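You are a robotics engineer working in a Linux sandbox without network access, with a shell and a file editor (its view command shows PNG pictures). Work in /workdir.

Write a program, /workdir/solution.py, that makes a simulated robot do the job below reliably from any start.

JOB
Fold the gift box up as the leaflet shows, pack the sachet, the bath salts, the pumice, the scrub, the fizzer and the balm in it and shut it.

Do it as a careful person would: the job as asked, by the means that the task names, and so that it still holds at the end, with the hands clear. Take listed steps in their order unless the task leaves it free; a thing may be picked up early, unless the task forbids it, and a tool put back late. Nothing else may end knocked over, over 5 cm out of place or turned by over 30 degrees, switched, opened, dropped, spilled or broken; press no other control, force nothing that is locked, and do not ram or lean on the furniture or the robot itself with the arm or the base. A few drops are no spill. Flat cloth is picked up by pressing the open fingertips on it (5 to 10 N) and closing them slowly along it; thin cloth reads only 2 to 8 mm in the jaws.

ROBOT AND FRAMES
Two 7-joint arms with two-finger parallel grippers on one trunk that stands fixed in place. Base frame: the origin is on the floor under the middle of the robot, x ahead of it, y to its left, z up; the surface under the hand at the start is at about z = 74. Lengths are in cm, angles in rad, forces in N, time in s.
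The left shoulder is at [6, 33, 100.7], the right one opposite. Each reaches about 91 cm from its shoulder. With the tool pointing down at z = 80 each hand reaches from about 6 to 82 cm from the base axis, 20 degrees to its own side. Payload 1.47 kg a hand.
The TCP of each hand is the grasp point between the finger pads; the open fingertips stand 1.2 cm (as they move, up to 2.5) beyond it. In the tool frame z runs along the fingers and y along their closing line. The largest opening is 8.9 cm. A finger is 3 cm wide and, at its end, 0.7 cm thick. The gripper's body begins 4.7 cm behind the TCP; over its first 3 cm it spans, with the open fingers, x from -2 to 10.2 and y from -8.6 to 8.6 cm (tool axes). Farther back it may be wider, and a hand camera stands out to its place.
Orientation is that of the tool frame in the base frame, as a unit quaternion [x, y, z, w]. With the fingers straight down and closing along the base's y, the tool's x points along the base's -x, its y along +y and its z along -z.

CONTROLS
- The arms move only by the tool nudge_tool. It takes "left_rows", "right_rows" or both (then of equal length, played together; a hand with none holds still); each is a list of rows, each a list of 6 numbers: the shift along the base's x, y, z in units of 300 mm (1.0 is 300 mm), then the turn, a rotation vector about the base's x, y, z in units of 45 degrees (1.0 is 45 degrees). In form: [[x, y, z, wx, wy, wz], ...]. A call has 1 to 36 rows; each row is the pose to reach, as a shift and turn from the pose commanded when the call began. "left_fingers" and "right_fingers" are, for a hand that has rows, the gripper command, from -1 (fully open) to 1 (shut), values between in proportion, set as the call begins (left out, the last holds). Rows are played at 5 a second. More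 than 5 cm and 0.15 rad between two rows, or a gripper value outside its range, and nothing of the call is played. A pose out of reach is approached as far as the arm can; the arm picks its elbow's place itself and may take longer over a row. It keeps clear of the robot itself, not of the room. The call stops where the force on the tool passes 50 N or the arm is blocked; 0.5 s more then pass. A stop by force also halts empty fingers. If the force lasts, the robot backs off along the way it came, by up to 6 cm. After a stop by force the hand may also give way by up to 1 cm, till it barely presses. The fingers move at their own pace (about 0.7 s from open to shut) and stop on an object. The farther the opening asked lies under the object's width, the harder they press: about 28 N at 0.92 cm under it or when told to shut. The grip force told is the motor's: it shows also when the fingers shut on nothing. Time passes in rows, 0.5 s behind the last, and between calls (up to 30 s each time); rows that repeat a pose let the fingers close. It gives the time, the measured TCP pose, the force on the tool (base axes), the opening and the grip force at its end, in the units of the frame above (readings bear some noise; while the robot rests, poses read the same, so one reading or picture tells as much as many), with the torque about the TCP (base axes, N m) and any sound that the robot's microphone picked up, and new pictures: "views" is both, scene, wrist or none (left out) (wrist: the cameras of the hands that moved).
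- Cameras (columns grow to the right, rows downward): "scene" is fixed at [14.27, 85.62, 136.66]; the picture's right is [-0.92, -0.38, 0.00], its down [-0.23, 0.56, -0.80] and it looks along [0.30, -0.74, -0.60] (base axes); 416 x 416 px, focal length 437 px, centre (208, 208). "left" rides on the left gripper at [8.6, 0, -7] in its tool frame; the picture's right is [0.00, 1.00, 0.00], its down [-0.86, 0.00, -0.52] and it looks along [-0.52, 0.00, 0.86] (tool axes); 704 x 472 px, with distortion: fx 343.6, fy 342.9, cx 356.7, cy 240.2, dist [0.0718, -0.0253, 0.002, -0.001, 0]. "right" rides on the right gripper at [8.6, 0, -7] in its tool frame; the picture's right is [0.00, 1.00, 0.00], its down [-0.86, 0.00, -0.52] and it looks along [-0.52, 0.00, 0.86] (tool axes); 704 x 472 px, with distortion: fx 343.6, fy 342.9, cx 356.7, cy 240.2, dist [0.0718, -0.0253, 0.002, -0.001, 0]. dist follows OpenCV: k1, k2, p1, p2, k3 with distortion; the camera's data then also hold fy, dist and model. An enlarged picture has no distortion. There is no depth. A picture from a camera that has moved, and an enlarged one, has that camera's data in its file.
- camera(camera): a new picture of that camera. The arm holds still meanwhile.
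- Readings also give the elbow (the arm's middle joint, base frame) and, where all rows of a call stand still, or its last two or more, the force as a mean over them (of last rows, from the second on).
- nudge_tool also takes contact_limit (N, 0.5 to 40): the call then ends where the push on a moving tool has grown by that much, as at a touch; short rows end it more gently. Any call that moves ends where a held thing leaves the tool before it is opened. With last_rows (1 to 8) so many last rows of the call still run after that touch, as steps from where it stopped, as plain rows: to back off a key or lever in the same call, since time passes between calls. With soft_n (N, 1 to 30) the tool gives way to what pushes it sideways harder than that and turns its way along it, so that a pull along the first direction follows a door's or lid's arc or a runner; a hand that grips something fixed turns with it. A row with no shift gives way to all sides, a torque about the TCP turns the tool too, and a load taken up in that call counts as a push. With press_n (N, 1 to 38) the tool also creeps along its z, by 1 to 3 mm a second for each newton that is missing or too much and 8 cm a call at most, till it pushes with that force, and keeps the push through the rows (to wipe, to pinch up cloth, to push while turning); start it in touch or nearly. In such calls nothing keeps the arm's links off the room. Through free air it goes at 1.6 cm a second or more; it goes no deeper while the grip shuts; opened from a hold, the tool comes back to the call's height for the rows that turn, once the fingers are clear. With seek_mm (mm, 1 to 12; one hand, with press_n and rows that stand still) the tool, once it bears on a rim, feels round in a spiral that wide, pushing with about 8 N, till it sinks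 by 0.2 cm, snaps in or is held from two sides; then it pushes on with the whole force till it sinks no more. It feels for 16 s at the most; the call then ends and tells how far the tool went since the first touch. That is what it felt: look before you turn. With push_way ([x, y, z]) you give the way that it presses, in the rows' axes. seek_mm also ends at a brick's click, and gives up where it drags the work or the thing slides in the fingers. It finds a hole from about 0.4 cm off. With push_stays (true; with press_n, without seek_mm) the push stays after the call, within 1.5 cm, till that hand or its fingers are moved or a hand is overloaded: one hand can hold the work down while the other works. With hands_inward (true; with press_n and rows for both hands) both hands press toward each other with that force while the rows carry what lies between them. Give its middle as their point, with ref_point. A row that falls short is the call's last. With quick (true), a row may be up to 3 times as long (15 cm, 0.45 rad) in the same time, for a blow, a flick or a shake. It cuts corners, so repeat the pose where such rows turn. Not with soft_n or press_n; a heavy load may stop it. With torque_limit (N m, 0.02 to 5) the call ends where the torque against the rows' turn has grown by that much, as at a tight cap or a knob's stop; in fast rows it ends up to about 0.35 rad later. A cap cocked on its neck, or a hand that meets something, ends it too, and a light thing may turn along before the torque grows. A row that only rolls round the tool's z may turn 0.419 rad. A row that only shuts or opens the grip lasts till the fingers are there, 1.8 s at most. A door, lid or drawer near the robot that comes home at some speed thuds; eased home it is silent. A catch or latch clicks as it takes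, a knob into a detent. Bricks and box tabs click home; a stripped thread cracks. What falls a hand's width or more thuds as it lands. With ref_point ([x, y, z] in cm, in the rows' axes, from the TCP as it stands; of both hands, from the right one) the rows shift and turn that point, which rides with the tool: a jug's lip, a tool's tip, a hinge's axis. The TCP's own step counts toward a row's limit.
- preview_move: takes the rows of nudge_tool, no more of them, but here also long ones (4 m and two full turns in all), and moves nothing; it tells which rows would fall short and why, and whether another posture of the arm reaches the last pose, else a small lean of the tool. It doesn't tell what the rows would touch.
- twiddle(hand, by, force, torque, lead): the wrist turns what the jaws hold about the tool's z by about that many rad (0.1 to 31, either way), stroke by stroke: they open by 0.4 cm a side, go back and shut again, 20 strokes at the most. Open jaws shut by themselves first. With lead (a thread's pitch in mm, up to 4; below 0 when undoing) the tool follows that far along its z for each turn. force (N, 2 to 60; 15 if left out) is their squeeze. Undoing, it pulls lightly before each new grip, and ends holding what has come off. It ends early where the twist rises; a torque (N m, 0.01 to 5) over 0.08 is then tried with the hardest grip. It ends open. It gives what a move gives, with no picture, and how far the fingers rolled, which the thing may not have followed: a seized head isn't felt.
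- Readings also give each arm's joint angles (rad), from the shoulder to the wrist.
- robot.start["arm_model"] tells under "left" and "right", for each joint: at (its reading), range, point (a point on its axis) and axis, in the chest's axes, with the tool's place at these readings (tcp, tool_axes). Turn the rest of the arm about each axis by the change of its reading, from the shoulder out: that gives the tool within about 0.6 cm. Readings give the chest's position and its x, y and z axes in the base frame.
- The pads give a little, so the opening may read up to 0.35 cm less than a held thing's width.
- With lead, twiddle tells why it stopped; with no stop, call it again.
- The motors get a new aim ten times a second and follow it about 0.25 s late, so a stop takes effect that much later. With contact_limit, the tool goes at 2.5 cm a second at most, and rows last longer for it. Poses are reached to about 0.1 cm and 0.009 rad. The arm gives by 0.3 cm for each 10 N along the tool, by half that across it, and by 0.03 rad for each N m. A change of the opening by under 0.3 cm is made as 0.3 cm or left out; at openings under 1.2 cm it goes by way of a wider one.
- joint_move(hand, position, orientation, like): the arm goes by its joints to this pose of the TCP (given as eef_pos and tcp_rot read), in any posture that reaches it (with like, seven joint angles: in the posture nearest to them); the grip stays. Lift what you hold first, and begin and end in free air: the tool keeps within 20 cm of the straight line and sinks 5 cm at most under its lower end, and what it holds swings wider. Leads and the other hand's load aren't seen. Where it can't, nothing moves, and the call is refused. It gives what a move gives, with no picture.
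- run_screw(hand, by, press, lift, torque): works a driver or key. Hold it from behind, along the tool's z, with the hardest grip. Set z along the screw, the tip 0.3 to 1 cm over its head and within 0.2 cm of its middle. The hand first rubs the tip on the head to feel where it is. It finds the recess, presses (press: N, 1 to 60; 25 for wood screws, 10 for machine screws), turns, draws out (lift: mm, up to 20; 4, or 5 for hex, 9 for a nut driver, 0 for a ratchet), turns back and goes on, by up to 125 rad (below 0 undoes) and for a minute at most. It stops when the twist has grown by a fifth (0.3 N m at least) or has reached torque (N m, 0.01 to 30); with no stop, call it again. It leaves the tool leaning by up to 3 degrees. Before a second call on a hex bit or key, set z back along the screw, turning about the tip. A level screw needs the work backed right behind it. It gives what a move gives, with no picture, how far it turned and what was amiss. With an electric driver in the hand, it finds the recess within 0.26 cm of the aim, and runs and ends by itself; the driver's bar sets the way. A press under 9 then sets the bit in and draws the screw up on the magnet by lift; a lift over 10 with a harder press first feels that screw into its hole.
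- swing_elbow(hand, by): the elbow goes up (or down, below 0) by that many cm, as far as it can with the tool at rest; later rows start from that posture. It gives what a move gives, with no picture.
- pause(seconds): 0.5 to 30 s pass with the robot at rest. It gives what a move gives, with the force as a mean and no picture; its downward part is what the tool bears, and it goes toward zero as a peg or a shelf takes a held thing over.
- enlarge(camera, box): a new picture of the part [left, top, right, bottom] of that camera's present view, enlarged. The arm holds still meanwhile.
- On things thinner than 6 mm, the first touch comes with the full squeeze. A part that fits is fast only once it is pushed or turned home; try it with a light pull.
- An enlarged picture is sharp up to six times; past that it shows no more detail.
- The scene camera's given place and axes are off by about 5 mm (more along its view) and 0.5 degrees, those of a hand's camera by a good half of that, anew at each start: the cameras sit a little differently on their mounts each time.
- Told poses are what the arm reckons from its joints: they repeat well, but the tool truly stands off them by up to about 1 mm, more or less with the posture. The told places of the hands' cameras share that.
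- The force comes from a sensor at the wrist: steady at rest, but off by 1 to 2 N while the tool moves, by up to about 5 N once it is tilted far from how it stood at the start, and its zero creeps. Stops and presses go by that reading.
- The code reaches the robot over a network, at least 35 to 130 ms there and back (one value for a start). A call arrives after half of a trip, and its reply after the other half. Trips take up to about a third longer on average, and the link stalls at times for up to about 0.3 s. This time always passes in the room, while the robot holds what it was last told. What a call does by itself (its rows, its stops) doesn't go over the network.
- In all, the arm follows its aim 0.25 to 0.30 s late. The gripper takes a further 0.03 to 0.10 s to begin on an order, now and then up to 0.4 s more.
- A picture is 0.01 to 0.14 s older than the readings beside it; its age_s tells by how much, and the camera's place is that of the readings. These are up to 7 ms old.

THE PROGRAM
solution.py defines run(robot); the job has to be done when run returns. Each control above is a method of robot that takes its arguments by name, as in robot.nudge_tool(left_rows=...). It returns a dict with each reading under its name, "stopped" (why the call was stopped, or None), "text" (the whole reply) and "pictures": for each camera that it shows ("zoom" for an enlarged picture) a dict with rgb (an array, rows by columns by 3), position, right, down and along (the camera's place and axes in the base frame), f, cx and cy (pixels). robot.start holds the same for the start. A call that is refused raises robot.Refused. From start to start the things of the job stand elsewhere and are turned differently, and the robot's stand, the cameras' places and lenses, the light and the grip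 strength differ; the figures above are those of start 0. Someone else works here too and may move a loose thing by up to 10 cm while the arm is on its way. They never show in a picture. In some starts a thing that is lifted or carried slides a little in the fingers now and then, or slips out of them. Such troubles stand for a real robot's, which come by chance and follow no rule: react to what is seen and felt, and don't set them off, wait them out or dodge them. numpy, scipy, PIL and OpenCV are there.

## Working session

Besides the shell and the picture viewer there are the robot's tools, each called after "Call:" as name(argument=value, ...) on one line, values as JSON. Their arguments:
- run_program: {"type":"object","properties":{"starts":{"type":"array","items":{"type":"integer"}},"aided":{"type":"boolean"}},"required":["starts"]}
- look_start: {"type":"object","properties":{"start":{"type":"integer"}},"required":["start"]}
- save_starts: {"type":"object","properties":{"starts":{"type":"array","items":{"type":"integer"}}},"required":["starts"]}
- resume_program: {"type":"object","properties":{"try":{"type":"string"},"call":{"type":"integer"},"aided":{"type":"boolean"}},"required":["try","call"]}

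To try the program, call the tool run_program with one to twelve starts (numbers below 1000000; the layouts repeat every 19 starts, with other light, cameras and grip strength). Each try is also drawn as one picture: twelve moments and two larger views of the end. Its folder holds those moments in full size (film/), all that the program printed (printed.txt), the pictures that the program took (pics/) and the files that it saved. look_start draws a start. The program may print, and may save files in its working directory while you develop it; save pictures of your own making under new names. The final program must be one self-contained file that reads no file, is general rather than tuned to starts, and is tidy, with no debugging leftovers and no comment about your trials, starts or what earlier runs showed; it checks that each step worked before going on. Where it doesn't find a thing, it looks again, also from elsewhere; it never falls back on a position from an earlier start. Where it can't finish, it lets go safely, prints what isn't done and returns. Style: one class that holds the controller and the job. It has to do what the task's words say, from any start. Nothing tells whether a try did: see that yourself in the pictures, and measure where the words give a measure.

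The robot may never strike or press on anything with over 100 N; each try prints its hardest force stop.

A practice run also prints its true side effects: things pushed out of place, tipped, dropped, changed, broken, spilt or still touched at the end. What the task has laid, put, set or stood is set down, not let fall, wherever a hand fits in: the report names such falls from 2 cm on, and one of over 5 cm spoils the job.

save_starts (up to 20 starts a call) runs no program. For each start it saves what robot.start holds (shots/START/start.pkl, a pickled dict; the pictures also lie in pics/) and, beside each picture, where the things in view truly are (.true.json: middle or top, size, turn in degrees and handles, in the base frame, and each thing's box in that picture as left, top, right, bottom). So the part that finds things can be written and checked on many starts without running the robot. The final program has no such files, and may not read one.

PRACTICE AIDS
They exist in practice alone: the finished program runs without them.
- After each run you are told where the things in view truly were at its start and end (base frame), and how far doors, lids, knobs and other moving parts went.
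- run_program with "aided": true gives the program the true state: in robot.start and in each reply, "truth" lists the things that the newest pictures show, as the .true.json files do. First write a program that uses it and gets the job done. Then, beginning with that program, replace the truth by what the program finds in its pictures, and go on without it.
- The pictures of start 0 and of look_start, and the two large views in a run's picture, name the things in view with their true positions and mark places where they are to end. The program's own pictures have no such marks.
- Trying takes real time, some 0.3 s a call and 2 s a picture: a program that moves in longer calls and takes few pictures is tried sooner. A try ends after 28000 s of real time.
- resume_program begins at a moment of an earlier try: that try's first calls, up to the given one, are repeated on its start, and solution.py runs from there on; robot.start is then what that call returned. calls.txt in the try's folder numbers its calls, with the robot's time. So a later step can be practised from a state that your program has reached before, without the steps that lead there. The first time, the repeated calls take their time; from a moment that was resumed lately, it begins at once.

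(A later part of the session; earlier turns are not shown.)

```bash
cd /workdir && cat src/d_fold.py
```

```text
    # Finding the box and room for it

    def shoot(self, camera):
        return self.prepared(self.call('camera', camera=camera)['pictures'][camera], camera)

    def best_fit(self, pictures, starts, guesses):
        """The fit that the pictures bear out best, and the share of its borders that they show."""
        fits = []
        for start in starts:
            for guess in guesses:
                state = {**start, **guess}
                spreads = {name: 2.5 for name in PANELS if abs(state[name]) > 4}
                spreads.update(dict.fromkeys(guess, 15), x=1.0, y=1.0, yaw=3.0)
                state = self.fit(pictures, state, spreads, (16, 12, 8, 5, 3, 3))
                fits.append((state, *self.support(pictures, state)))
        state, found, shown = max(fits, key=lambda fit: 3 * fit[1] - fit[2])
        self.seen = found, shown, pictures, fits
        return state, found / max(shown, 20)

    def look(self, hand, guesses=({},)):
        """Update the box from a picture of one hand; tells whether it shows the box about where it was."""
        state, share = self.best_fit([self.shoot(hand)], [self.box], guesses)
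        if share > 0.6:
            self.box = state
        return share > 0.6

    def inspect(self, guesses=({},)):
        """Look at the box with each hand that is free, and search round about if it isn't where it was."""
        hands = [hand for hand in SHOULDER if hand not in self.busy]
        self.box.update(guesses[0])
        for _ in range(3):
            for hand in hands:
                self.park(hand)
            pictures = [self.shoot(hand) for hand in hands]
            state, share = self.best_fit(pictures, [self.box], guesses)
            if share < 0.65:
                found = self.find(pictures + [self.shoot('scene')], self.box, 15, self.box['yaw'])
                state, share = self.best_fit(pictures, [self.box, found], guesses)
            moved = self.misplaced((state['x'], state['y']), state['yaw'])
            self.box = state
            if share > 0.45 and not moved:
                return

    def find(self, pictures, state, span, heading):
        state = self.search(pictures, state, span, 2.5, heading + np.arange(-45, 46, 9.0))
        return self.search(pictures, state, 3, 1, state['yaw'] + np.arange(-9, 10, 3.0))

    def locate_blank(self, pictures):
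        """Search the whole table for the flat blank, any way round."""
        starts = [self.find(pictures, {**self.box, 'x': 50, 'y': 10}, 35, heading) for heading in (-90, 0, 90, 180)]
        self.box, share = self.best_fit(pictures, starts, [{}])
        return share > 0.45

    def map_table(self, pictures):
        """Mark the bare table on a 1 cm grid: what some picture shows as the blank or as the wood round it."""
        self.free = np.zeros(GRID.shape[:2], bool)
        for picture in pictures:
            rays = self.project(picture, self.box, GRID)
            red, green, blue = np.moveaxis(self.sample(picture, picture['rgb'], rays), -1, 0)
            depth, _ = self.first_hit(picture, self.box, self.frames(self.box), rays.reshape(-1, 2))
            outside = cv2.distanceTransform(np.uint8(np.isinf(depth).reshape(red.shape)), cv2.DIST_L2, 3)
            warmth = (green - blue) / (red + green + blue + 30)
            beside = warmth[(outside > 1) & (outside < 4) & (red > 70)]
            if len(beside) > 40:
                self.free |= (outside <= 1) | (warmth > 0.6 * np.percentile(beside, 60)) & (red > green - 3)
        self.free = cv2.medianBlur(np.uint8(self.free), 3)

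    def spot(self, near, far, front, back):
        """Where the box, with this much room on each side, lies on bare table and both arms work best."""
        taken = cv2.boxFilter(np.float32(1 - self.free), -1, (front + back + 1, near + far + 1),
                              anchor=(front, near), normalize=False)
        places = GRID[..., :2]
        stretch = np.linalg.norm(places - SHOULDER['right'], axis=2) - 64
        cost = taken + 0.5 * np.linalg.norm(places - (43, 20), axis=2) + stretch.clip(0)
        return places.reshape(-1, 2)[cost.argmin()]

    def survey(self):
        pictures = [self.prepared(picture, camera) for camera, picture in self.robot.start['pictures'].items()]
        self.locate_blank(pictures)
        views = [self.viewing(2, 16, 50, downward(0)), self.viewing(6, 0, 50, downward(-20)),
                 self.viewing(6, 12, 50, tool(30, 25, 210))]
        self.unwind('left', views[0])
        self.swing_in_right()
        pictures = [self.shoot('right')]
        for pose in views:
            self.move('left', [pose], OPEN)
            pictures.append(self.shoot('left'))
        if not self.locate_blank(pictures):
            raise RuntimeError('the blank is not in sight')
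        self.map_table(pictures)

    def misplaced(self, goal, yaw=0.0):
        return math.dist(goal, (self.box['x'], self.box['y'])) > 2.5 or abs(self.box['yaw'] - yaw) > 6

    def carried(self, point, goal, yaw, count):
        """The places and turns through which a point of the box passes as the box slides to the goal."""
        start = vec(self.box['x'], self.box['y'], 0)
        spins = ((t, yawed((yaw - self.box['yaw']) * t)) for t in np.arange(1, count + 1) / count)
        return [(start + t * (vec(*goal, 0) - start) + spin @ (point - start), spin) for t, spin in spins]

    def lay_blank(self, goal):
        """Slide the blank square under the fingertips of both hands, which aim beyond since the card lags."""
        self.steady_with_right(0, -10.5, 0, 12)
        self.hold('left', 0, 18, tool(0), 0, 12)
        rows, beyond = {}, goal + 0.1 * (goal - vec(self.box['x'], self.box['y']))
        for hand in SHOULDER:
            place, rot = self.pose_of(hand)
            start = place + rot @ tips()
            path = self.carried(start, beyond, -0.3 * self.box['yaw'], 32)
            rows[hand + '_rows'] = [[*((point - start) / 30).tolist(), 0, 0, 0] for point, _ in path + path[-1:] * 2]
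        self.call('nudge_tool', **rows, press_n=12, push_way=[0, 0, -1])
        self.box.update(x=goal[0], y=goal[1], yaw=0.0)
        for hand in SHOULDER:
            self.lift_off(hand)
        self.inspect()

    def calibrate(self):
        """Find how the hand cameras sit on their mounts, from views of the flat blank."""
        pictures = []
        self.travel('left', self.viewing(2, 24, 40, downward(0)), 14)
        for hand, views in (('right', [(1, -9, 30, downward(40)), (-2, -6, 24, downward(85))]),
                            ('left', [(2, 10, 34, downward(0)), (0, 16, 24, tool(90))])):
            for view in views:
                self.travel(hand, self.viewing(*view), 14, OPEN)
                pictures.append(self.shoot(hand))
            self.park(hand)
            pictures.append(self.shoot(hand))
        spreads = {(hand, i): 0.3 for hand in SHOULDER for i in range(6)}
        self.box = self.fit(pictures, self.box, {**spreads, 'x': 1, 'y': 1, 'yaw': 3})

    # Folding

    def panel(self, name, **angles):
        """A panel's rotation and shift in the box frame, with some creases at other angles than now."""
        angles = {key.replace('_', ' '): angle for key, angle in angles.items()}
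        rot, shift = self.frames({**self.box, **angles, 'x': 0, 'y': 0, 'yaw': 0})[name]
        return rot, shift - (0, 0, TABLE)

    def steady_with_right(self, x, y, opening, force):
        """Hold the card with the right hand leant well out of the left one's way."""
        shoulder = self.local(vec(*SHOULDER['right'], TABLE))
        toward = -90 - self.box['yaw'] - np.clip(2.5 * (math.dist(shoulder[:2], (x, y)) - 72), 0, 25)
        self.hold('right', x, y, tool(toward + 180, 40, toward), opening, force)

    def catch_edge(self, hand, azimuth, crease, width, along, camera, top):
        """Hook a flat panel by its cut edge with one pad, and bend it up enough for a finger to get under it."""
        out, rot = vec(cos(azimuth), sin(azimuth), 0), tool(camera, 3, azimuth)
        pad = fingertip(rot, out, OPEN)

        def pose(distance, z):
            return self.at(out * distance + along + (0, 0, z), rot, pad)

        def arc(z):
            return pose(edge - width + (1 - 0.9 / width) * math.sqrt(width ** 2 - z * z),
                        floor + z * (1 - 0.8 * z / width ** 2))

        self.approach(hand, out * (crease + width + 0.7) + along + (0, 0, 5), rot, pad, OPEN)
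        self.move(hand, [pose(crease + width + 0.6, 0.8)], step=1.5, hold=3)
        zero = self.force(hand)
        self.move(hand, [pose(crease + width + 0.6, 0.1)])
        self.press(hand, 5, hold=4)
        for distance in crease + width - vec(0.8, 1.1, 1.4, 1.7):
            self.press(hand, 5, [pose(distance, 0.1)], step=0.25, hold=2)
            if (self.force(hand) - zero) @ out > 7:
                break
        edge, floor = self.where(hand, pad) @ out, self.where(hand, pad)[2]
        self.aim[hand] = pose(distance, floor - 0.15)
        self.move(hand, [arc(z) for z in (0, 0, 0.1, 0.25, 0.5, 0.8, 1.1, 1.4)], hold=2)
        if (self.force(hand) - zero) @ out > 2:
            angles = np.arange(math.degrees(math.asin(1.4 / width)) + 5, top + 2, 5)
            self.move(hand, [arc(width * sin(angle)) for angle in angles], hold=12)
        z = width * sin(top)
        self.move(hand, [pose(self.where(hand, pad) @ out + 2, z + 0.5), pose(edge + 1, z + 1), pose(edge + 2, z + 3)])
        self.sync(hand)

    def fold_wall(self, k):
        wall, out = SIDE[k] + ' wall', vec(k, 0, 0)
        ears = [f'{SIDE[k]} {end} ear' for end in ('front', 'back')]
        self.outcomes = [{wall: angle, **dict.fromkeys(ears, bent)} for angle, bent in ((85, -20), (60, 0), (30, 0))]
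        self.steady_with_right(-4.5 * k, -3, 0, 35)
        if self.box[wall] < 18:
            self.catch_edge('left', 90 - 90 * k, 9.65, 4.82, vec(0, -3, 0), 90, 65)
            self.look('left', guesses=[{wall: angle} for angle in (30, 15, 0)])
            if self.box[wall] < 18:
                raise RuntimeError(f'the edge of the {wall} slipped off the pad')
        rot = tool(90)
        face = fingertip(rot, -out, back=True)

        def pose(x, z):
            return self.at((k * x, -3, z), rot, face)

        def arc(angle, radius=3.8):
            return pose(9.65 + radius * cos(angle) + 0.15 * sin(angle), 0.15 + radius * sin(angle) - 0.15 * cos(angle))

        self.press('right', 26, push_stays=True)
        self.travel('left', pose(15.4, 6), 10, opening=0)
        rising = [pose(10.4 + 4.82 * cos(a), 4.82 * sin(a) - 2 + a / 100) for a in range(30, 96, 5)]
        over = [arc(a) for a in (*range(100, 131, 5), *range(134, 160, 4), 160)]
        self.move('left', [pose(15.4, 0.6)] + rising + over)
        self.wait(8)
        self.move('left', [arc(a) for a in range(140, 89, -10)] + [pose(12, 4), pose(12, 9)])
        self.lift_off('right')
        self.inspect(self.outcomes)

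    def fold_ear(self, k, end):
        """Sweep an ear inward with the shut fingers; the back ears fall to the left hand."""
        ear, wall = f'{SIDE[k]} {end} ear', SIDE[k] + ' wall'
        hand, e, camera, top = ('left', 1, 90, 150) if end == 'back' else ('right', -1, -45, 140)
        self.outcomes = [{ear: angle, wall: self.box[wall]} for angle in (87, 110, 60, 30, 0)]
        if end == 'back' and 'right' not in self.busy:
            self.steady_with_right(0, -6, 5, 22)
        if end == 'front':
            self.steady_with_left()
        rot = self.eased(hand, (11.5 * k, 9 * e, 0), tool(camera))

        def point(angle, gap=0.0):
            normal = vec(k * cos(angle), e * sin(angle), 0)
            across, along = abs(normal @ rot[:, 0]), abs(normal @ rot[:, 1])
            half = max(1.6 * across + PAD * along, 0.85 * across + 1.3 * along)
            hinge = vec(k * (9.85 + 2.5 * cos(min(self.box[wall], 90))), 7.8 * e, 2.6)
            return hinge + 4.3 * vec(-k * sin(angle), e * cos(angle), 0) + normal * (half + 0.15 + gap)

        first = min(self.box[ear], 20) - 5
        self.approach(hand, point(first, 1.2) + (0, 0, 6), rot, tips(), 0)
        angles = np.linspace(first, top, 17)
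        self.move(hand, [self.at(point(first, 1.2), rot)] + [self.at(point(angle), rot) for angle in angles])
        self.wait(7)
        self.move(hand, [self.at(point(angle), rot) for angle in range(top - 10, 59, -20)])
        self.inspect(self.outcomes)

    def steady_with_left(self):
        if 'right' in self.busy:
            self.lift_off('right')
            self.park('right')
        if 'left' not in self.busy:
            self.hold('left', 0, 3, tool(90, 15, 90), 6, 25)

    def seat_ear(self, k):
        """Push a front ear down onto the base, which draws its wall upright."""
        wall = SIDE[k] + ' wall'
        rot = self.eased('right', (6 * k, -7.8, 0), tool(-60))
        self.steady_with_left()
        points = [vec(k * (9.65 + 4.65 * cos(a) - 3.6 * sin(a)), -7.8, 0.15 + 4.65 * sin(a) + 3.6 * cos(a))
                  for a in np.linspace(min(self.box[wall], 86) - 6, 94, 6)]
        self.travel('right', self.at(points[0], rot), 12, opening=0)
        self.move('right', [self.at(point, rot) for point in points], hold=6)
        self.inspect([{wall: 88}])

    def across_front(self, lean=0):
        """Right jaws across the front wall: leant out over it, and toward the robot if the box stands far off."""
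        distance = math.dist(self.local(vec(*SHOULDER['right'], TABLE))[:2], (0, -6))
        return turn((1, 0, 0), lean) @ tool(0, np.clip(2.5 * (distance - 67), 0, 18), 180)

    def outer_pad(self, y, z, lean, opening):
        rot = self.across_front(lean)
        return self.at((0, y, z), rot, fingertip(rot, (0, -1, 0), opening))

    def raise_front(self):
        """Get a finger under the flat front panels and swing them up."""
        rot = tool(0)
        if self.free_edge()[1] < 1.2:
            self.catch_edge('right', -90, 13.3, 5.05, vec(0, 0, 0), 0, 60)
            self.look('right', guesses=[dict(zip(FRONT, (0, a, a))) for a in (12, 20, 0)])
        reach, height = self.free_edge()
        if height < 1.2:
            raise RuntimeError('the edge of the inner wall slipped off the pad')
        back = fingertip(rot, (0, 1, 0), 5, back=True)
        radius, first = math.hypot(reach, height) - 0.15, math.degrees(math.atan2(height, reach))
        self.travel('right', self.at((0, -19.6, 8), rot, back), 12, 5)
        self.move('right', [self.at(point, rot, back) for point in (
            (0, -19.4, 0.4),
            *((0, -8.45 - radius * cos(a), radius * sin(a) - 1.6) for a in np.linspace(max(first, 12), 80, 14)))])
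        self.move('right', [self.outer_pad(-14.3, 5.1, 30, 5), self.outer_pad(-12.7, 3.2, 60, 5)])

    def roll_front(self):
        """Keep the front wall upright with one pad while the other finger rolls the inner wall over the ears."""
        if self.box['front wall'] < 25:
            self.raise_front()
        else:
            self.approach('right', (0, -15, 10), self.across_front(60), tips(), 5)
            self.move('right', [self.outer_pad(-16, 2.8, 60, 5)])
        self.move('right', [self.outer_pad(-11, 3.4, 60, 5), self.outer_pad(-8.3, 4, 60, 5)], step=0.7, hold=2)
        self.move('right', [self.outer_pad(-8.3, 4, lean, 4.6) for lean in (55, 50, 45, 40, 35)], 4.6)
        self.move('right', [self.outer_pad(-8.4, 3.9, lean, 4.2) for lean in range(30, -1, -5)], 4.2)
        for z in (3.1, 2.3, 1.5):
            self.move('right', [self.outer_pad(-8.6, z, 0, 4.2)], step=0.4, hold=2)
            if self.force('right')[2] > 22:
                raise RuntimeError('the inner wall has landed on an ear')

    def lock_front(self):
        """Fold the inner wall down, pinch it home against the front wall and press its tabs into the base.

        Its edge jams on the base short of home; rocking the pinch lifts it free again and again.
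        """
        self.clicks = 0
        self.outcomes = [dict(zip(FRONT, angles)) for angles in (
            (90, 90, 90), (50, 55, 50), (50, 50, 15), (45, 25, 10), (15, 20, 15))]
        self.steady_with_left()
        self.roll_front()
        self.move('right', [self.outer_pad(-8.4, 1.5, 0, 3.2)], 3.2, hold=3)
        self.move('right', [self.outer_pad(-8.4, 1.5, 0, 2.2)], 0, hold=4)
        for _ in range(7):
            for lean in (8, -1):
                self.move('right', [self.outer_pad(-8.35, 1.5, lean, self.reading['right_opening'])], hold=2)
            if self.reading['right_opening'] < 1.05:
                self.press('right', 15)
                self.press('right', 30)
                self.sync('right')
                if self.clicks >= 2:
                    break
        self.move('right', [self.outer_pad(-8.8, 1.6, 0, 2)], 2, hold=3)
        if self.clicks >= 2:
            self.press('right', 20)
        self.lift_off('right')
        self.inspect(self.outcomes)

    def free_edge(self):
        """How far the inner wall's cut edge lies in front of the base, and how high."""
        rot, shift = self.panel('inner wall')
        _, y, z = rot @ (0, -18.35, CARD / 2) + shift
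        return -8.15 - y, z - CARD / 2

    def pinch_front(self):
        """Hold the box by its finished front wall."""
        if 'right' not in self.busy:
            self.approach('right', (0, -7.8, 9), self.across_front(), tips(), 3.2)
            self.move('right', [self.at((0, -7.8, 2.4), self.across_front())], step=1.5)
            self.busy.add('right')
            if not 0.6 < self.jaws('right', 0) < 1.3:
                raise RuntimeError('the front wall is not in the jaws')

    def release_front(self):
        if 'right' in self.busy:
            self.jaws('right', 3)
            self.lift_off('right')

    def lift_flap(self):
        self.hold('right', 0, -1, self.eased('right', (0, -1, 0), tool(90, 27, -90)), 6, 30)
        self.catch_edge('left', 90, 28.3, 4.0, vec(0, 0, 0), 0, 55)
        self.look('left', guesses=[{'flap': angle} for angle in (25, 12, 0)])
        self.lift_off('right')

    def raise_back(self):
        """Scoop the lid up by its flap, then grip the flap and draw the back wall upright."""
        rot, flap = tool(0), self.box['flap']
        pad = fingertip(rot, (0, 1, 0), OPEN)

        def under_edge(lid, depth):
            give = min(0.3 * lid, 11)
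            spin, shift = self.panel('flap', back_wall=give, lid=lid, flap=flap + give)
            x, y, z = spin @ (0, 32.3, 0) + shift
            return x, y, max(z - depth, 0.3)

        def over_crease(back, lid):
            spin, shift = self.panel('lid', back_wall=back, lid=lid)
            return self.at(spin @ (0, 28.3, CARD / 2) + shift + (0, 0, 1.3), rot)

        self.outcomes = [{'back wall': back, 'lid': lid, 'flap': 5}
                         for back, lid in ((42, 22), (25, 25), (0, 20), (0, 0))]
        self.pinch_front()
        self.approach('left', (0, 33.5, 6), rot, pad, OPEN)
        points = [(0, 33.5, 0.3)] + [under_edge(lid, 1.8) for lid in range(1, 47, 2)]
        self.move('left', [self.at(point, rot, pad) for point in points])
        self.move('left', [self.at(under_edge(50, 2.0), rot)], 0, step=1, hold=3)
        if self.reading['left_opening'] > 0.15:
            self.move('left', [over_crease(back, 44 - (back - 18) * 0.37) for back in range(18, 89, 5)])
            self.wait(7)
            self.move('left', [over_crease(back, 22) for back in range(80, 44, -7)])
        self.jaws('left', 4)
        self.inspect(self.outcomes)

    def slide_box(self, goal, yaw):
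        self.pinch_front()
        place, rot = self.aim['right']
        self.move('right', [(point, spin @ rot) for point, spin in self.carried(place, goal, yaw, 8)], step=1)
        self.box.update(x=goal[0], y=goal[1], yaw=yaw)
        self.inspect()

    def lid_guesses(self, name, angles):
        return [{name: angle, 'back wall': self.box['back wall'], 'lid': self.box['lid']} for angle in angles]

    def twist_wing(self, k):
        """Grip a wing from above and turn it about its crease."""
        wing = SIDE[k] + ' wing'

        def pose(angle, away=0):
            rot, shift = self.panel(wing, **{wing: angle})
            way = -rot @ (k * sin(20), cos(20), 0)
            return self.at(rot @ (11.9 * k, 24.2, CARD / 2) + shift - way * away, pointing(way, rot[:, 0]))

        self.outcomes = self.lid_guesses(wing, (79, 55, 25, 0))
        self.pinch_front()
        first = self.box[wing]
        self.travel('left', pose(first, 6), self.clearance('left'), 5)
        self.move('left', [pose(first)])
        if self.jaws('left', 0) > 0.15:
            self.move('left', [pose(angle) for angle in np.linspace(first, 135, 22)])
            self.wait(7)
            self.move('left', [pose(angle) for angle in np.linspace(135, 85, 8)])
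            first = 85
        self.jaws('left', 2.5)
        self.move('left', [pose(first, 9)])
        self.inspect(self.outcomes)

    def crease_wing(self, k):
        """Squeeze a half-folded wing flat onto the lid, so that it springs back to a little past square."""
        wing = SIDE[k] + ' wing'
        rot, shift = self.panel('lid')
        out, up, inside = k * rot[:, 0], rot[:, 1], rot[:, 2]

        def pose(roll, opening, away=0, slack=0.0):
            across, side = sin(roll) * out + cos(roll) * inside, cos(roll) * out - sin(roll) * inside
            way, width = -cos(30) * up - sin(30) * side, cos(30) * side - sin(30) * up
            point = rot @ (7 * k, 25.4, 0) + shift + 1.6 * width + across * opening / 2 - way * away
            return self.at(point, pointing(way, k * width), tips(opening + slack))

        self.outcomes = self.lid_guesses(wing, (100, 80))
        self.pinch_front()
        self.travel('left', pose(45, 4.8, 7, 2.5), self.clearance('left'), 7.3)
        self.move('left', [pose(45, 4.8, 0, 2.5)], step=1.5)
        for roll, opening in ((42, 4.0), (33, 3.2), (22, 2.4), (14, 1.6)):
            self.move('left', [pose(roll, opening)], opening, hold=2)
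        self.move('left', [pose(8, 0.6)], 0, hold=2)
        self.wait(5)
        self.move('left', [pose(25, 3.5)], 3.5)
        self.move('left', [pose(45, 4.8, 0, 2.5)], 7.3, hold=2)
        self.move('left', [pose(45, 4.8, 8, 2.5)])
        self.inspect(self.outcomes)

    def twist_flap(self):
        """Grip the flap and turn it about its crease, drawing the lid back to make room for the hand."""
        rest = vec(self.box['back wall'], self.box['lid'], self.box['flap'])
        bent, set_ = vec(22, 10, 105), vec(rest[0] - 6, rest[1], 55)

        def pose(angles, away=0):
            rot, shift = self.panel('flap', **dict(zip(('back wall', 'lid', 'flap'), angles)))
            return self.at(rot @ (0, 30.6 + away, CARD / 2) + shift, pointing(-rot[:, 1], (1, 0, 0)))

        self.outcomes = [{'back wall': back, 'lid': rest[1], 'flap': flap}
                         for back in (set_[0], rest[0] + 3) for flap in (54, 25, 0)]
        self.pinch_front()
        self.travel('left', pose(rest, 5), self.clearance('left'), 5)
        self.move('left', [pose(rest)])
        if self.jaws('left', 0) > 0.15:
            self.move('left', [pose(angles) for angles in np.linspace(rest, bent, 16)])
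            self.wait(6)
            self.move('left', [pose(angles) for angles in np.linspace(bent, set_, 8)])
            rest = set_
        self.jaws('left', 3)
        self.move('left', [pose(rest, 5)])
        self.inspect(self.outcomes)
```

```bash
cd /workdir && cat src/e_pack.py src/f_job.py src/dev.py
```

```text
    # Packing

    def blobs(self, picture, name, centre, span):
        """Patches of an item's tint and outline within `span` of a place, the most distinct first."""
        item, cell = ITEMS[name], 0.15
        steps = np.arange(-span, span, cell)
        x, y = np.meshgrid(centre[0] + steps, centre[1] + steps)
        rays = self.project(picture, self.box, np.dstack([x, y, np.full_like(x, TABLE + 1.5)]))
        rgb = np.nan_to_num(self.sample(picture, picture['rgb'], rays)) + 8
        tints = np.log(rgb[..., ::2] / rgb[..., 1:2])
        distance = cv2.medianBlur(np.float32(np.linalg.norm(tints - item.tint, axis=2) + (rgb.max(2) < 45)), 5)
        disc, groups = cv2.getStructuringElement(cv2.MORPH_ELLIPSE, (7, 7)), []
        for limit in np.geomspace(0.04, 0.8, 36):
            mask = cv2.morphologyEx(np.uint8(distance < limit), cv2.MORPH_OPEN, disc)
            for outline in cv2.findContours(mask, cv2.RETR_LIST, cv2.CHAIN_APPROX_SIMPLE)[0]:
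                middle, sides, heading = cv2.minAreaRect(outline)
                excess = cell * vec(max(sides), min(sides)) - (item.length, item.width)
                area = -cv2.contourArea(outline, oriented=True)
                if excess.min() < -0.9 or excess.max() > 1.4 or area < 0.68 * sides[0] * sides[1]:
                    continue
                inside = cv2.fillPoly(np.zeros_like(mask), [outline], 1) > 0
                tint = np.median(tints[inside], axis=0)
                if min(ITEMS.values(), key=lambda other: math.dist(other.tint, tint)).tint != item.tint:
                    continue
                blob = Blob(vec(*centre[:2]) - span + cell * vec(*middle), heading + 90 * (sides[0] < sides[1]),
                            np.median(rgb[inside, 1]))
                group = next((group for group in groups if math.dist(group[0].place, blob.place) < 1.5), None)
                if group:
                    group.append(blob)
                else:
                    groups.append([blob])
        return [group[len(group) // 2] for group in sorted(groups, key=len, reverse=True) if len(group) > 1]

    def packed(self, name):
        return name in self.items and self.in_box(self.items[name].place)

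    def in_box(self, place):
        x, y, _ = self.local(vec(*place, TABLE))
        return abs(x) < 9 and abs(y) < 7.5

    def sight(self, picture, name, centre, span):
        """Note where a picture shows an item; of the two grey ones, the pumice is the darker."""
        twins = [other for other in ITEMS if other != name and ITEMS[other].tint == ITEMS[name].tint]
        blobs = self.blobs(picture, name, centre, span)[:1 + len(twins)]
        if len(blobs) > 1 and not any(map(self.packed, [name] + twins)):
            blobs.sort(key=lambda blob: blob.brightness, reverse=name == 'scrub')
            self.items[twins[0]] = blobs[1]
        blobs = [blob for blob in blobs
                 if all(math.dist(blob.place, self.items[twin].place) > 2.5 for twin in twins if twin in self.items)]
        if blobs:
            self.items[name] = blobs[0]
        return bool(blobs)

    def find_items(self, names):
        """Look over the table from one place after another till these items have been seen."""
        missing, x, y = list(names), self.box['x'], self.box['y']
        for name in names:
            self.items.pop(name, None)
        for view in ((x + 4, -14, 42), (x - 2, y - 6, 30), (x + 14, -16, 36), (x - 8, -18, 34), (x, -2, 30)):
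            rot = tool(15, np.clip(view[0] - 25, 10, 33), 195)
            self.travel('right', (vec(*view) + (0, 0, TABLE) - rot @ LENS, rot), 20, OPEN)
            picture = self.shoot('right')
            missing = [name for name in missing if not self.sight(picture, name, view, 30)]
            if not missing:
                return

    def room(self, name, place, azimuth, half):
        """How far a rectangle with these half sides, laid at a place, keeps from the card and the other items."""
        points = [self.rims(self.frames(self.box), self.rim_panel > 0)[:, :2]]
        for other, blob in self.items.items():
            if other != name:
                length, width, _, _ = ITEMS[other]
                ring = vec(*((cos(a), sin(a)) for a in range(0, 360, 15)))
                outline = ring if length == width else ring / abs(ring).max(1, keepdims=True)
                points.append(blob.place + outline * (length / 2, width / 2) @ yawed(-blob.heading)[:2, :2])
        return (abs((np.vstack(points) - place) @ yawed(azimuth)[:2, :2]) - half).max(1).min()

    def free_slot(self, name, crosswise):
        """The place nearest to an item's slot that leaves room for it and for the fingers."""
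        length, width, _, slot = ITEMS[name]
        fingers = (length / 2 + 1.6, 1.6) if crosswise else (1.6, width / 2 + 1.6)

        def cost(point):
            place = self.at((*point, 0), tool(0))[0][:2]
            room = min(self.room(name, place, self.box['yaw'], half) for half in (fingers, (length / 2, width / 2)))
            return math.dist(point, slot) - 30 * min(room, 0.3)

        return min(((x, y) for x in np.arange(-6, 6.1, 0.4) for y in np.arange(-3.4, 3.5, 0.4)), key=cost)

    def plan_grip(self, name):
        """The grip's azimuth and lean, and whether it spans the item's length, for both taking and setting down."""
        (length, width, _, slot), (place, heading, _) = ITEMS[name], self.items[name]
        x, y = place - SHOULDER['right']
        radial = math.degrees(math.atan2(y, x))
        target = self.at((*slot, 0), tool(0))[0][:2]
        grips = [(radial + extra, False) for extra in range(-40, 81, 10)]
        if length > width:
            grips = [(radial + wrap(heading + extra - radial), extra % 180 > 0) for extra in (0, 90, 180, 270)]

        def cost(plan):
            azimuth, crosswise, lean = plan
            wrists = [math.dist(point - 27 * sin(lean) * vec(cos(way), sin(way)), SHOULDER['right'])
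                      for point, way in ((place, azimuth), (target, self.box['yaw'] + 90 * crosswise))]
            strain = sum(abs(wrist - np.clip(wrist, 25, 69.5)) for wrist in wrists)
            twist = abs(azimuth - np.clip(azimuth, max(radial - 60, -20), radial + 90))
            room = self.room(name, place, azimuth, (1.6, (length if crosswise else width) / 2 + 2.5))
            return (strain + twist / 5 - 3 * min(room, 0.5) + 0.5 * crosswise
                    + abs(lean) / 30 + abs(azimuth - radial - 10) / 200)

        return min(((*grip, lean) for grip in grips for lean in range(-12, 31, 3)), key=cost)

    def take(self, name):
        """Hover over an item, follow it if it has moved, and grip it; gives the grip's plan."""
        for _ in range(4):
            if name not in self.items:
                self.find_items([name])
                if name not in self.items:
                    raise RuntimeError('it is not in sight')
            if self.packed(name):
                return None
            (azimuth, crosswise, lean), before = self.plan_grip(name), self.items[name]
            span = ITEMS[name].length if crosswise else ITEMS[name].width
            rot = tool(azimuth, lean, azimuth + 180)
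            self.travel('right', (vec(*before.place, TABLE + 12) - 2 * rot[:, 2], rot), 14, span + 2.4)
            if not self.sight(self.shoot('right'), name, before.place, 14):
                del self.items[name]
                continue
            place, heading, _ = self.items[name]
            if ITEMS[name].length > ITEMS[name].width:
                azimuth += wrap(heading - before.heading, 180)
            if math.dist(place, before.place) < 1.2:
                break
        else:
            raise RuntimeError('it does not keep its place')
        rot = tool(azimuth, lean, azimuth + 180)
        low = vec(*place, TABLE + 1 + 1.6 * abs(sin(lean))) - rot @ tips(span)
        self.move('right', [(low + (0, 0, 3), rot)], step=2, hold=0)
        if self.move('right', [(low, rot)], contact_limit=6, hold=2) and self.gap('right', (low, rot)) > 0.6:
            raise RuntimeError('a finger has landed on something')
        for squeeze in (0.4, 0.8, 1.2):
            self.jaws('right', span - squeeze)
            if self.reading['right_gripper_force'] > 8:
                self.load = name
                return crosswise, lean
        raise RuntimeError('the jaws have missed it')

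    def set_down(self):
        """Lower what the right hand holds till it touches, and let go of it."""
        place, rot = self.aim['right']
        lowest = (place + rot @ tips(self.reading['right_opening']))[2] - 1.6 * abs(rot[2, 0])
        self.shift('right', vec(0, 0, TABLE + 0.45 - lowest), contact_limit=4)
        self.load = None
        self.jaws('right', self.reading['right_opening'] + 0.9)
        self.shift('right', -8 * rot[:, 2], step=1.5)

    def pack(self, name):
        """Carry an item, as low as it can go, to a free place in the box."""
        grip = self.take(name)
        if grip is None:
            return
        crosswise, lean = grip
        rot = tool(90 * crosswise, lean, 90 * crosswise + 180)
        offset = tips(self.reading['right_opening']) + (0, 0, 1.6 * abs(sin(lean)))
        del self.items[name]
        self.shift('right', vec(0, 0, 3.3), step=1.5)
        for _ in range(3):
            self.move('right', [self.at((0, -14, 4.3), rot, offset)], step=2)
            self.move('right', [self.at((0, -14, 7), rot, offset)], step=1.5)
            before = self.at((0, -14, 7), rot, offset)
            if not self.look('right') and not self.look('left'):
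                self.busy.add('right')
                self.inspect()
                self.busy.discard('right')
            if math.dist(before[0], self.at((0, -14, 7), rot, offset)[0]) < 2:
                break
        x, y = self.free_slot(name, crosswise)
        self.move('right', [self.at(point, rot, offset) for point in ((x, y, 7), (x, y, 3.3))], step=1.5)
        if self.reading['right_gripper_force'] < 2:
            raise RuntimeError('it has slipped out of the fingers')
        self.set_down()
        self.items[name] = Blob(self.at((x, y, 0), tool(0))[0][:2], self.box['yaw'], 0)
        self.shift('right', vec(0, 0, 4))
        self.sight(self.shoot('right'), name, self.items[name].place, 12)

    # Shutting

    def sweep_lid(self):
        """Push the lid up and over with the left fingers, and keep it pressed forward near its crease."""
        rot, edge = tool(90, 22, 90), tips() - (1.6, 0, 0)
        self.approach('right', (0, -13, 9), self.across_front(55), tips(), 0)
        self.move('right', [self.outer_pad(y, 3.5, 55, 0) for y in (-11, -8.75)], step=1.5)
        self.busy.add('right')
        self.travel('left', self.at((0, 28, 6.3), rot, edge), self.clearance('left') + 3, 0)
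        self.move('left', [self.at((0, 15, 6.3), rot, edge)], step=1.5, hold=0)
        self.move('left', [self.at((0, 5.8, 6.3), rot, edge)], step=0.5)
        self.busy.add('left')
        self.press('left', 9, hold=4)
        self.press('left', 16, push_stays=True)

    def shut_lid(self):
        """Bring the lid down under one finger while the other curls the flap in behind the front wall."""
        def pose(lid, inset, lean, above=0):
            rot, (spin, shift) = self.across_front(lean + lid - 90), self.panel('lid', back_wall=90, lid=lid)
            return self.at(spin @ (0, 28.3 - inset, -above) + shift, rot, fingertip(rot, (0, 1, 0), 3.4))

        self.outcomes = [dict(zip(('back wall', 'lid', 'flap'), angles)) for angles in (
            (89, 91, 85), (88, 82, 85), (85, 85, 55), (70, 70, 55), (55, 50, 55), (40, 35, 55), (25, 20, 55))]
        self.sweep_lid()
        rot = self.across_front(55)
        self.move('right', [self.at((0, -16, 7), rot), self.at((0, -16, 14), rot), pose(62, 0, 42, 2)], 3.4)
        self.move('right', [pose(70, 0.5, 42), pose(70, 3.3, 42), pose(78, 3.3, 42)], step=0.4)
        self.move('right', [pose(78, 3.1, lean) for lean in (35, 28, 21, 14)] + [
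            pose(lid, 2.8, lean) for lid, lean in ((81, 10), (84, 10), (87, 5), (89, 0), (90, 0))], step=0.4, hold=2)
        self.press('right', 12, hold=6)
        for hand in SHOULDER:
            self.lift_off(hand)
        self.inspect(self.outcomes)

    def is_shut(self):
        return self.box['back wall'] + self.box['lid'] > 175 and self.box['flap'] > 72

    # The job

    def let_go(self):
        """Set down what is held, draw the hands back along their fingers and lift them clear."""
        for hand in sorted(SHOULDER, key=lambda hand: hand in self.busy):
            with contextlib.suppress(RuntimeError, self.robot.Refused):
                self.sync(hand)
                opening, grip = self.reading[hand + '_opening'], self.reading[hand + '_gripper_force']
                if hand == 'right' and self.load and grip > 2:
                    self.set_down()
                elif opening > 0.1 and grip > 8:
                    self.jaws(hand, min(opening + 1.5, OPEN))
                self.shift(hand, -4 * self.aim[hand][1][:, 2])
                self.lift_off(hand, 5)
        self.load = None
        self.busy.clear()

    def ensure(self, what, done, action, *arguments, tries=3):
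        """Repeat a step until it shows to have worked."""
        self.outcomes = []
        for _ in range(tries):
            if done():
                return
            try:
                action(*arguments)
            except (RuntimeError, self.robot.Refused) as trouble:
                print(f'{what}: {trouble}')
                self.let_go()
                self.inspect([{}] + self.outcomes)
        if not done():
            raise RuntimeError(f'{what} has failed')

    def bent(self, name, angle):
        return lambda: self.box[name] > angle

    def prepare(self):
        self.survey()
        self.calibrate()

    def fold_sides(self):
        for k, room in ((NEAR, 16), (FAR, 10)):
            goal, wall = self.spot(room, 18, 22, 35), SIDE[k] + ' wall'
            if k == NEAR or self.box['x'] > 52:
                self.ensure('laying the blank square', lambda: not self.misplaced(goal), self.lay_blank, goal, tries=5)
            self.ensure('the ' + wall, self.bent(wall, 70), self.fold_wall, k)

    def fold_ears(self):
        for end, k in (('back', FAR), ('back', NEAR), ('front', NEAR), ('front', FAR)):
            ear = f'{SIDE[k]} {end} ear'
            self.ensure('the ' + ear, self.bent(ear, 68), self.fold_ear, k, end)
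        for k in (FAR, NEAR):
            self.seat_ear(k)

    def fold_front(self):
        self.ensure('the front wall', lambda: self.clicks >= 2 and self.box['front wall'] > 80, self.lock_front)
        self.lift_off('left')
        self.park('left')

    def fold_back(self):
        self.ensure('lifting the flap', lambda: self.box['flap'] > 13 or self.lid_is_up(), self.lift_flap)
        self.ensure('the back wall', self.bent('back wall', 28), self.raise_back)

    def fold_lid(self):
        x, _ = self.spot(*FOOTPRINT)
        for k, yaw in ((FAR, np.clip(1.5 * (x - 36), 0, 32)), (NEAR, np.clip(x - 54, -12, 0))):
            wing = SIDE[k] + ' wing'
            self.bring_round(yaw)
            self.ensure('the ' + wing, self.bent(wing, 66), self.twist_wing, k)
            self.ensure('the ' + wing, self.bent(wing, 91), self.crease_wing, k)
        self.bring_round(0)
        self.ensure('the flap', self.bent('flap', 42), self.twist_flap)
        self.release_front()

    def bring_round(self, yaw):
        goal = self.spot(*FOOTPRINT)
        self.ensure('moving the box within reach', lambda: not self.misplaced(goal, yaw), self.slide_box, goal, yaw)

    def pack_all(self):
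        self.find_items(ITEMS)
        for name in ITEMS:
            self.ensure('packing the ' + name, lambda: self.packed(name), self.pack, name, tries=5)

    def shut(self):
        self.ensure('shutting the lid', self.is_shut, self.shut_lid)

    STAGES = ('prepare', 'fold_sides', 'fold_ears', 'fold_front', 'fold_back', 'fold_lid', 'pack_all', 'shut')


import pickle, time, traceback, base64, zlib, os
np.set_printoptions(precision=2, suppress=True, linewidth=200)
NAMES = {n: 'gift box ' + n.replace('near wall', 'left side').replace('far wall', 'right side').replace('near', 'left').replace('far', 'right').replace('wing', 'lid wing').replace('flap', 'lid flap') for n in PANELS if n != 'base'}
SHORT = {n: ''.join(w[0] for w in n.split()) + {'flap': 'l', 'near wing': 'g', 'far wing': 'g', 'front wall': 'r'}.get(n, '') for n in NAMES}


class Dev(GiftPacker):
    def __init__(self, robot):
        self.truth = {}; self.n = 0; self.logf = open('log.txt', 'w'); self.looks = 0
        for t in robot.start.get('truth') or []: self.truth[t['name']] = t
        super().__init__(robot)

    def log(self, *a):
        print(f'{self.n} t{self.reading["time_s"]:.0f}', *a, file=self.logf, flush=True)

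    def call(self, control, **a):
        r = super().call(control, **a); self.n += 1
        for t in r.get('truth') or []: self.truth[t['name']] = t
        if r.get('stopped'): self.log('STOP', r['stopped'][:110])
        if r.get('heard'): self.log('HEARD', r['heard'])
        if control != 'camera':
            for h in SHOULDER:
                if h + '_rows' in a or a.get('hand') == h or (control == 'pause' and abs(self.force(h)).max() > 1.5):
                    self.log('   .', sys._getframe(2).f_code.co_name, h[0], self.where(h), self.force(h).round(1), self.reading[h + '_opening'], f"g{self.reading[h + '_gripper_force']:.0f}", np.round(self.reading[h + '_joint angles'], 1), *([np.round(self.reading['right_elbow'][1])] if h == 'right' else []))
        return r

    trace = 0

    def move(self, hand, poses, opening=None, **k):
        if not self.trace or len(poses) < 4: return super().move(hand, poses, opening, **k)
        for i in range(0, len(poses), self.trace):
            super().move(hand, poses[i:i + self.trace], opening, **{**k, 'hold': 1}); o = 'left' if hand == 'right' else 'right'
            self.log('      other', *self.force(o).round(), self.angles(hand) if getattr(self, 'watch', 0) else '')

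    def fell_short(self, hand):
        self.log('SHORT', hand, round(self.gap(hand), 2), self.reading[hand + '_joint angles'])
        super().fell_short(hand)

    def report(self, tag):
        g = self.truth.get('gift box'); b = self.box
        s = f"{tag} {b['x']:.2f} {b['y']:.2f} {b['yaw']:.1f}"
        if g: s += f" e({b['x'] - g['centre'][0]:.1f} {b['y'] - g['centre'][1]:.1f} {b['yaw'] - g['yaw']:.1f})"
        for n, tn in NAMES.items():
            t = self.truth.get(tn, {}).get('now')
            if abs(b[n]) > 2 or abs(t or 0) > 2:
                s += f" {SHORT[n]}{b[n]:.0f}" + (f"/{t:.0f}" if t is not None and abs(t - b[n]) > 2 else '')
        self.log(s)

    def best_fit(self, pictures, starts, guesses):
        state, share = super().best_fit(pictures, starts, guesses)
        found, shown, pictures, fits = self.seen
        keep, self.box = self.box, state
        self.report(f"look{self.looks} {''.join(p['camera'][0] for p in pictures)} {found}/{shown}"); self.box = keep
        pickle.dump(dict(starts=starts, after=state, guesses=guesses, truth=self.truth, reading={k: v for k, v in self.reading.items() if k != 'pictures'},
                         pictures=[{**{k: v for k, v in p.items() if k not in ('green', 'contrast', 'rgb')}} for p in pictures], n=self.n), open(f'look{self.looks:03d}.pkl', 'wb'))
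        self.looks += 1
        return state, share

    def map_table(self, pictures):
        super().map_table(pictures); self.report('survey')
        cv2.imwrite('free.png', self.free[::-1, ::-1] * 255)

    def sight(self, picture, name, centre, span):
        r = super().sight(picture, name, centre, span); t = self.truth.get(name)
        if r or span < 30: self.log('sight', name, r and self.items[name].place.round(1), *(['e', (self.items[name].place - t['centre'][:2]).round(1), round(wrap(self.items[name].heading - t['yaw'], 180)) * (ITEMS[name].length > 5)] if r and t else []))
        return r

    def plan_grip(self, name):
        r = super().plan_grip(name); self.log('grip', np.round(r)); return r

    def free_slot(self, *a):
        r = super().free_slot(*a); self.log('slot', np.round(r, 1)); return r

    def unwind(self, hand, pose):
        self.log('UNWIND', hand); super().unwind(hand, pose)

    def spot(self, *a):
        g = super().spot(*a); self.log('spot', g); return g

    def calibrate(self):
        super().calibrate(); self.report('calibrated'); self.log(vec(*[self.box[h, i] for h in SHOULDER for i in range(6)]))

    def ensure(self, what, *a, **k):
        self.log('==', what); pickle.dump(self.snapshot(), open(f'state{self.n:04d}.pkl', 'wb'))
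        return super().ensure(what, *a, **k)

    def say(self, tag, h='right'):
        print(tag, self.where(h), self.force(h).round(1), self.reading[h + '_opening'], self.reading[h + '_gripper_force'], self.reading.get('heard') or '', end=' | ')
        self.call('camera', camera=h)
        print(' '.join(f"{SHORT[n]}{self.truth[NAMES[n]]['now']:.0f}" for n in getattr(self, 'watch', ()) if NAMES[n] in self.truth), np.round(self.truth['gift box']['centre'][:2], 2) if 'gift box' in self.truth else '')

    def angles(self, h):
        self.call('camera', camera=h); g = self.truth['gift box']
        return ' '.join(f"{SHORT[n]}{self.truth[NAMES[n]]['now']:.0f}" for n in self.watch if NAMES[n] in self.truth) + ' ' + str(self.local(vec(*g['centre']))[:2].round(1))

    def snapshot(self):
        return {k: {n: tuple(b) for n, b in self.items.items()} if k == 'items' else getattr(self, k) for k in ('box', 'busy', 'aim', 'free', 'n', 'truth', 'clicks', 'items') if hasattr(self, k)}


import sys
def run(robot):
    job = Dev(robot)
    if RESUME: job.__dict__.update(pickle.loads(zlib.decompress(base64.b64decode(RESUME))))
    job.items = {n: Blob(*b) for n, b in job.items.items()}
    try:
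        if exp: exp(job)
        for stage in job.STAGES[FIRST:LAST]:
            getattr(job, stage)()
        print('done', job.n, job.reading['time_s'])
    except Exception:
        tb = traceback.extract_tb(sys.exc_info()[2]); m = ' > '.join(f.name for f in tb) + ' ' + repr(sys.exc_info()[1])[:200]; print(m); job.log(m)
```

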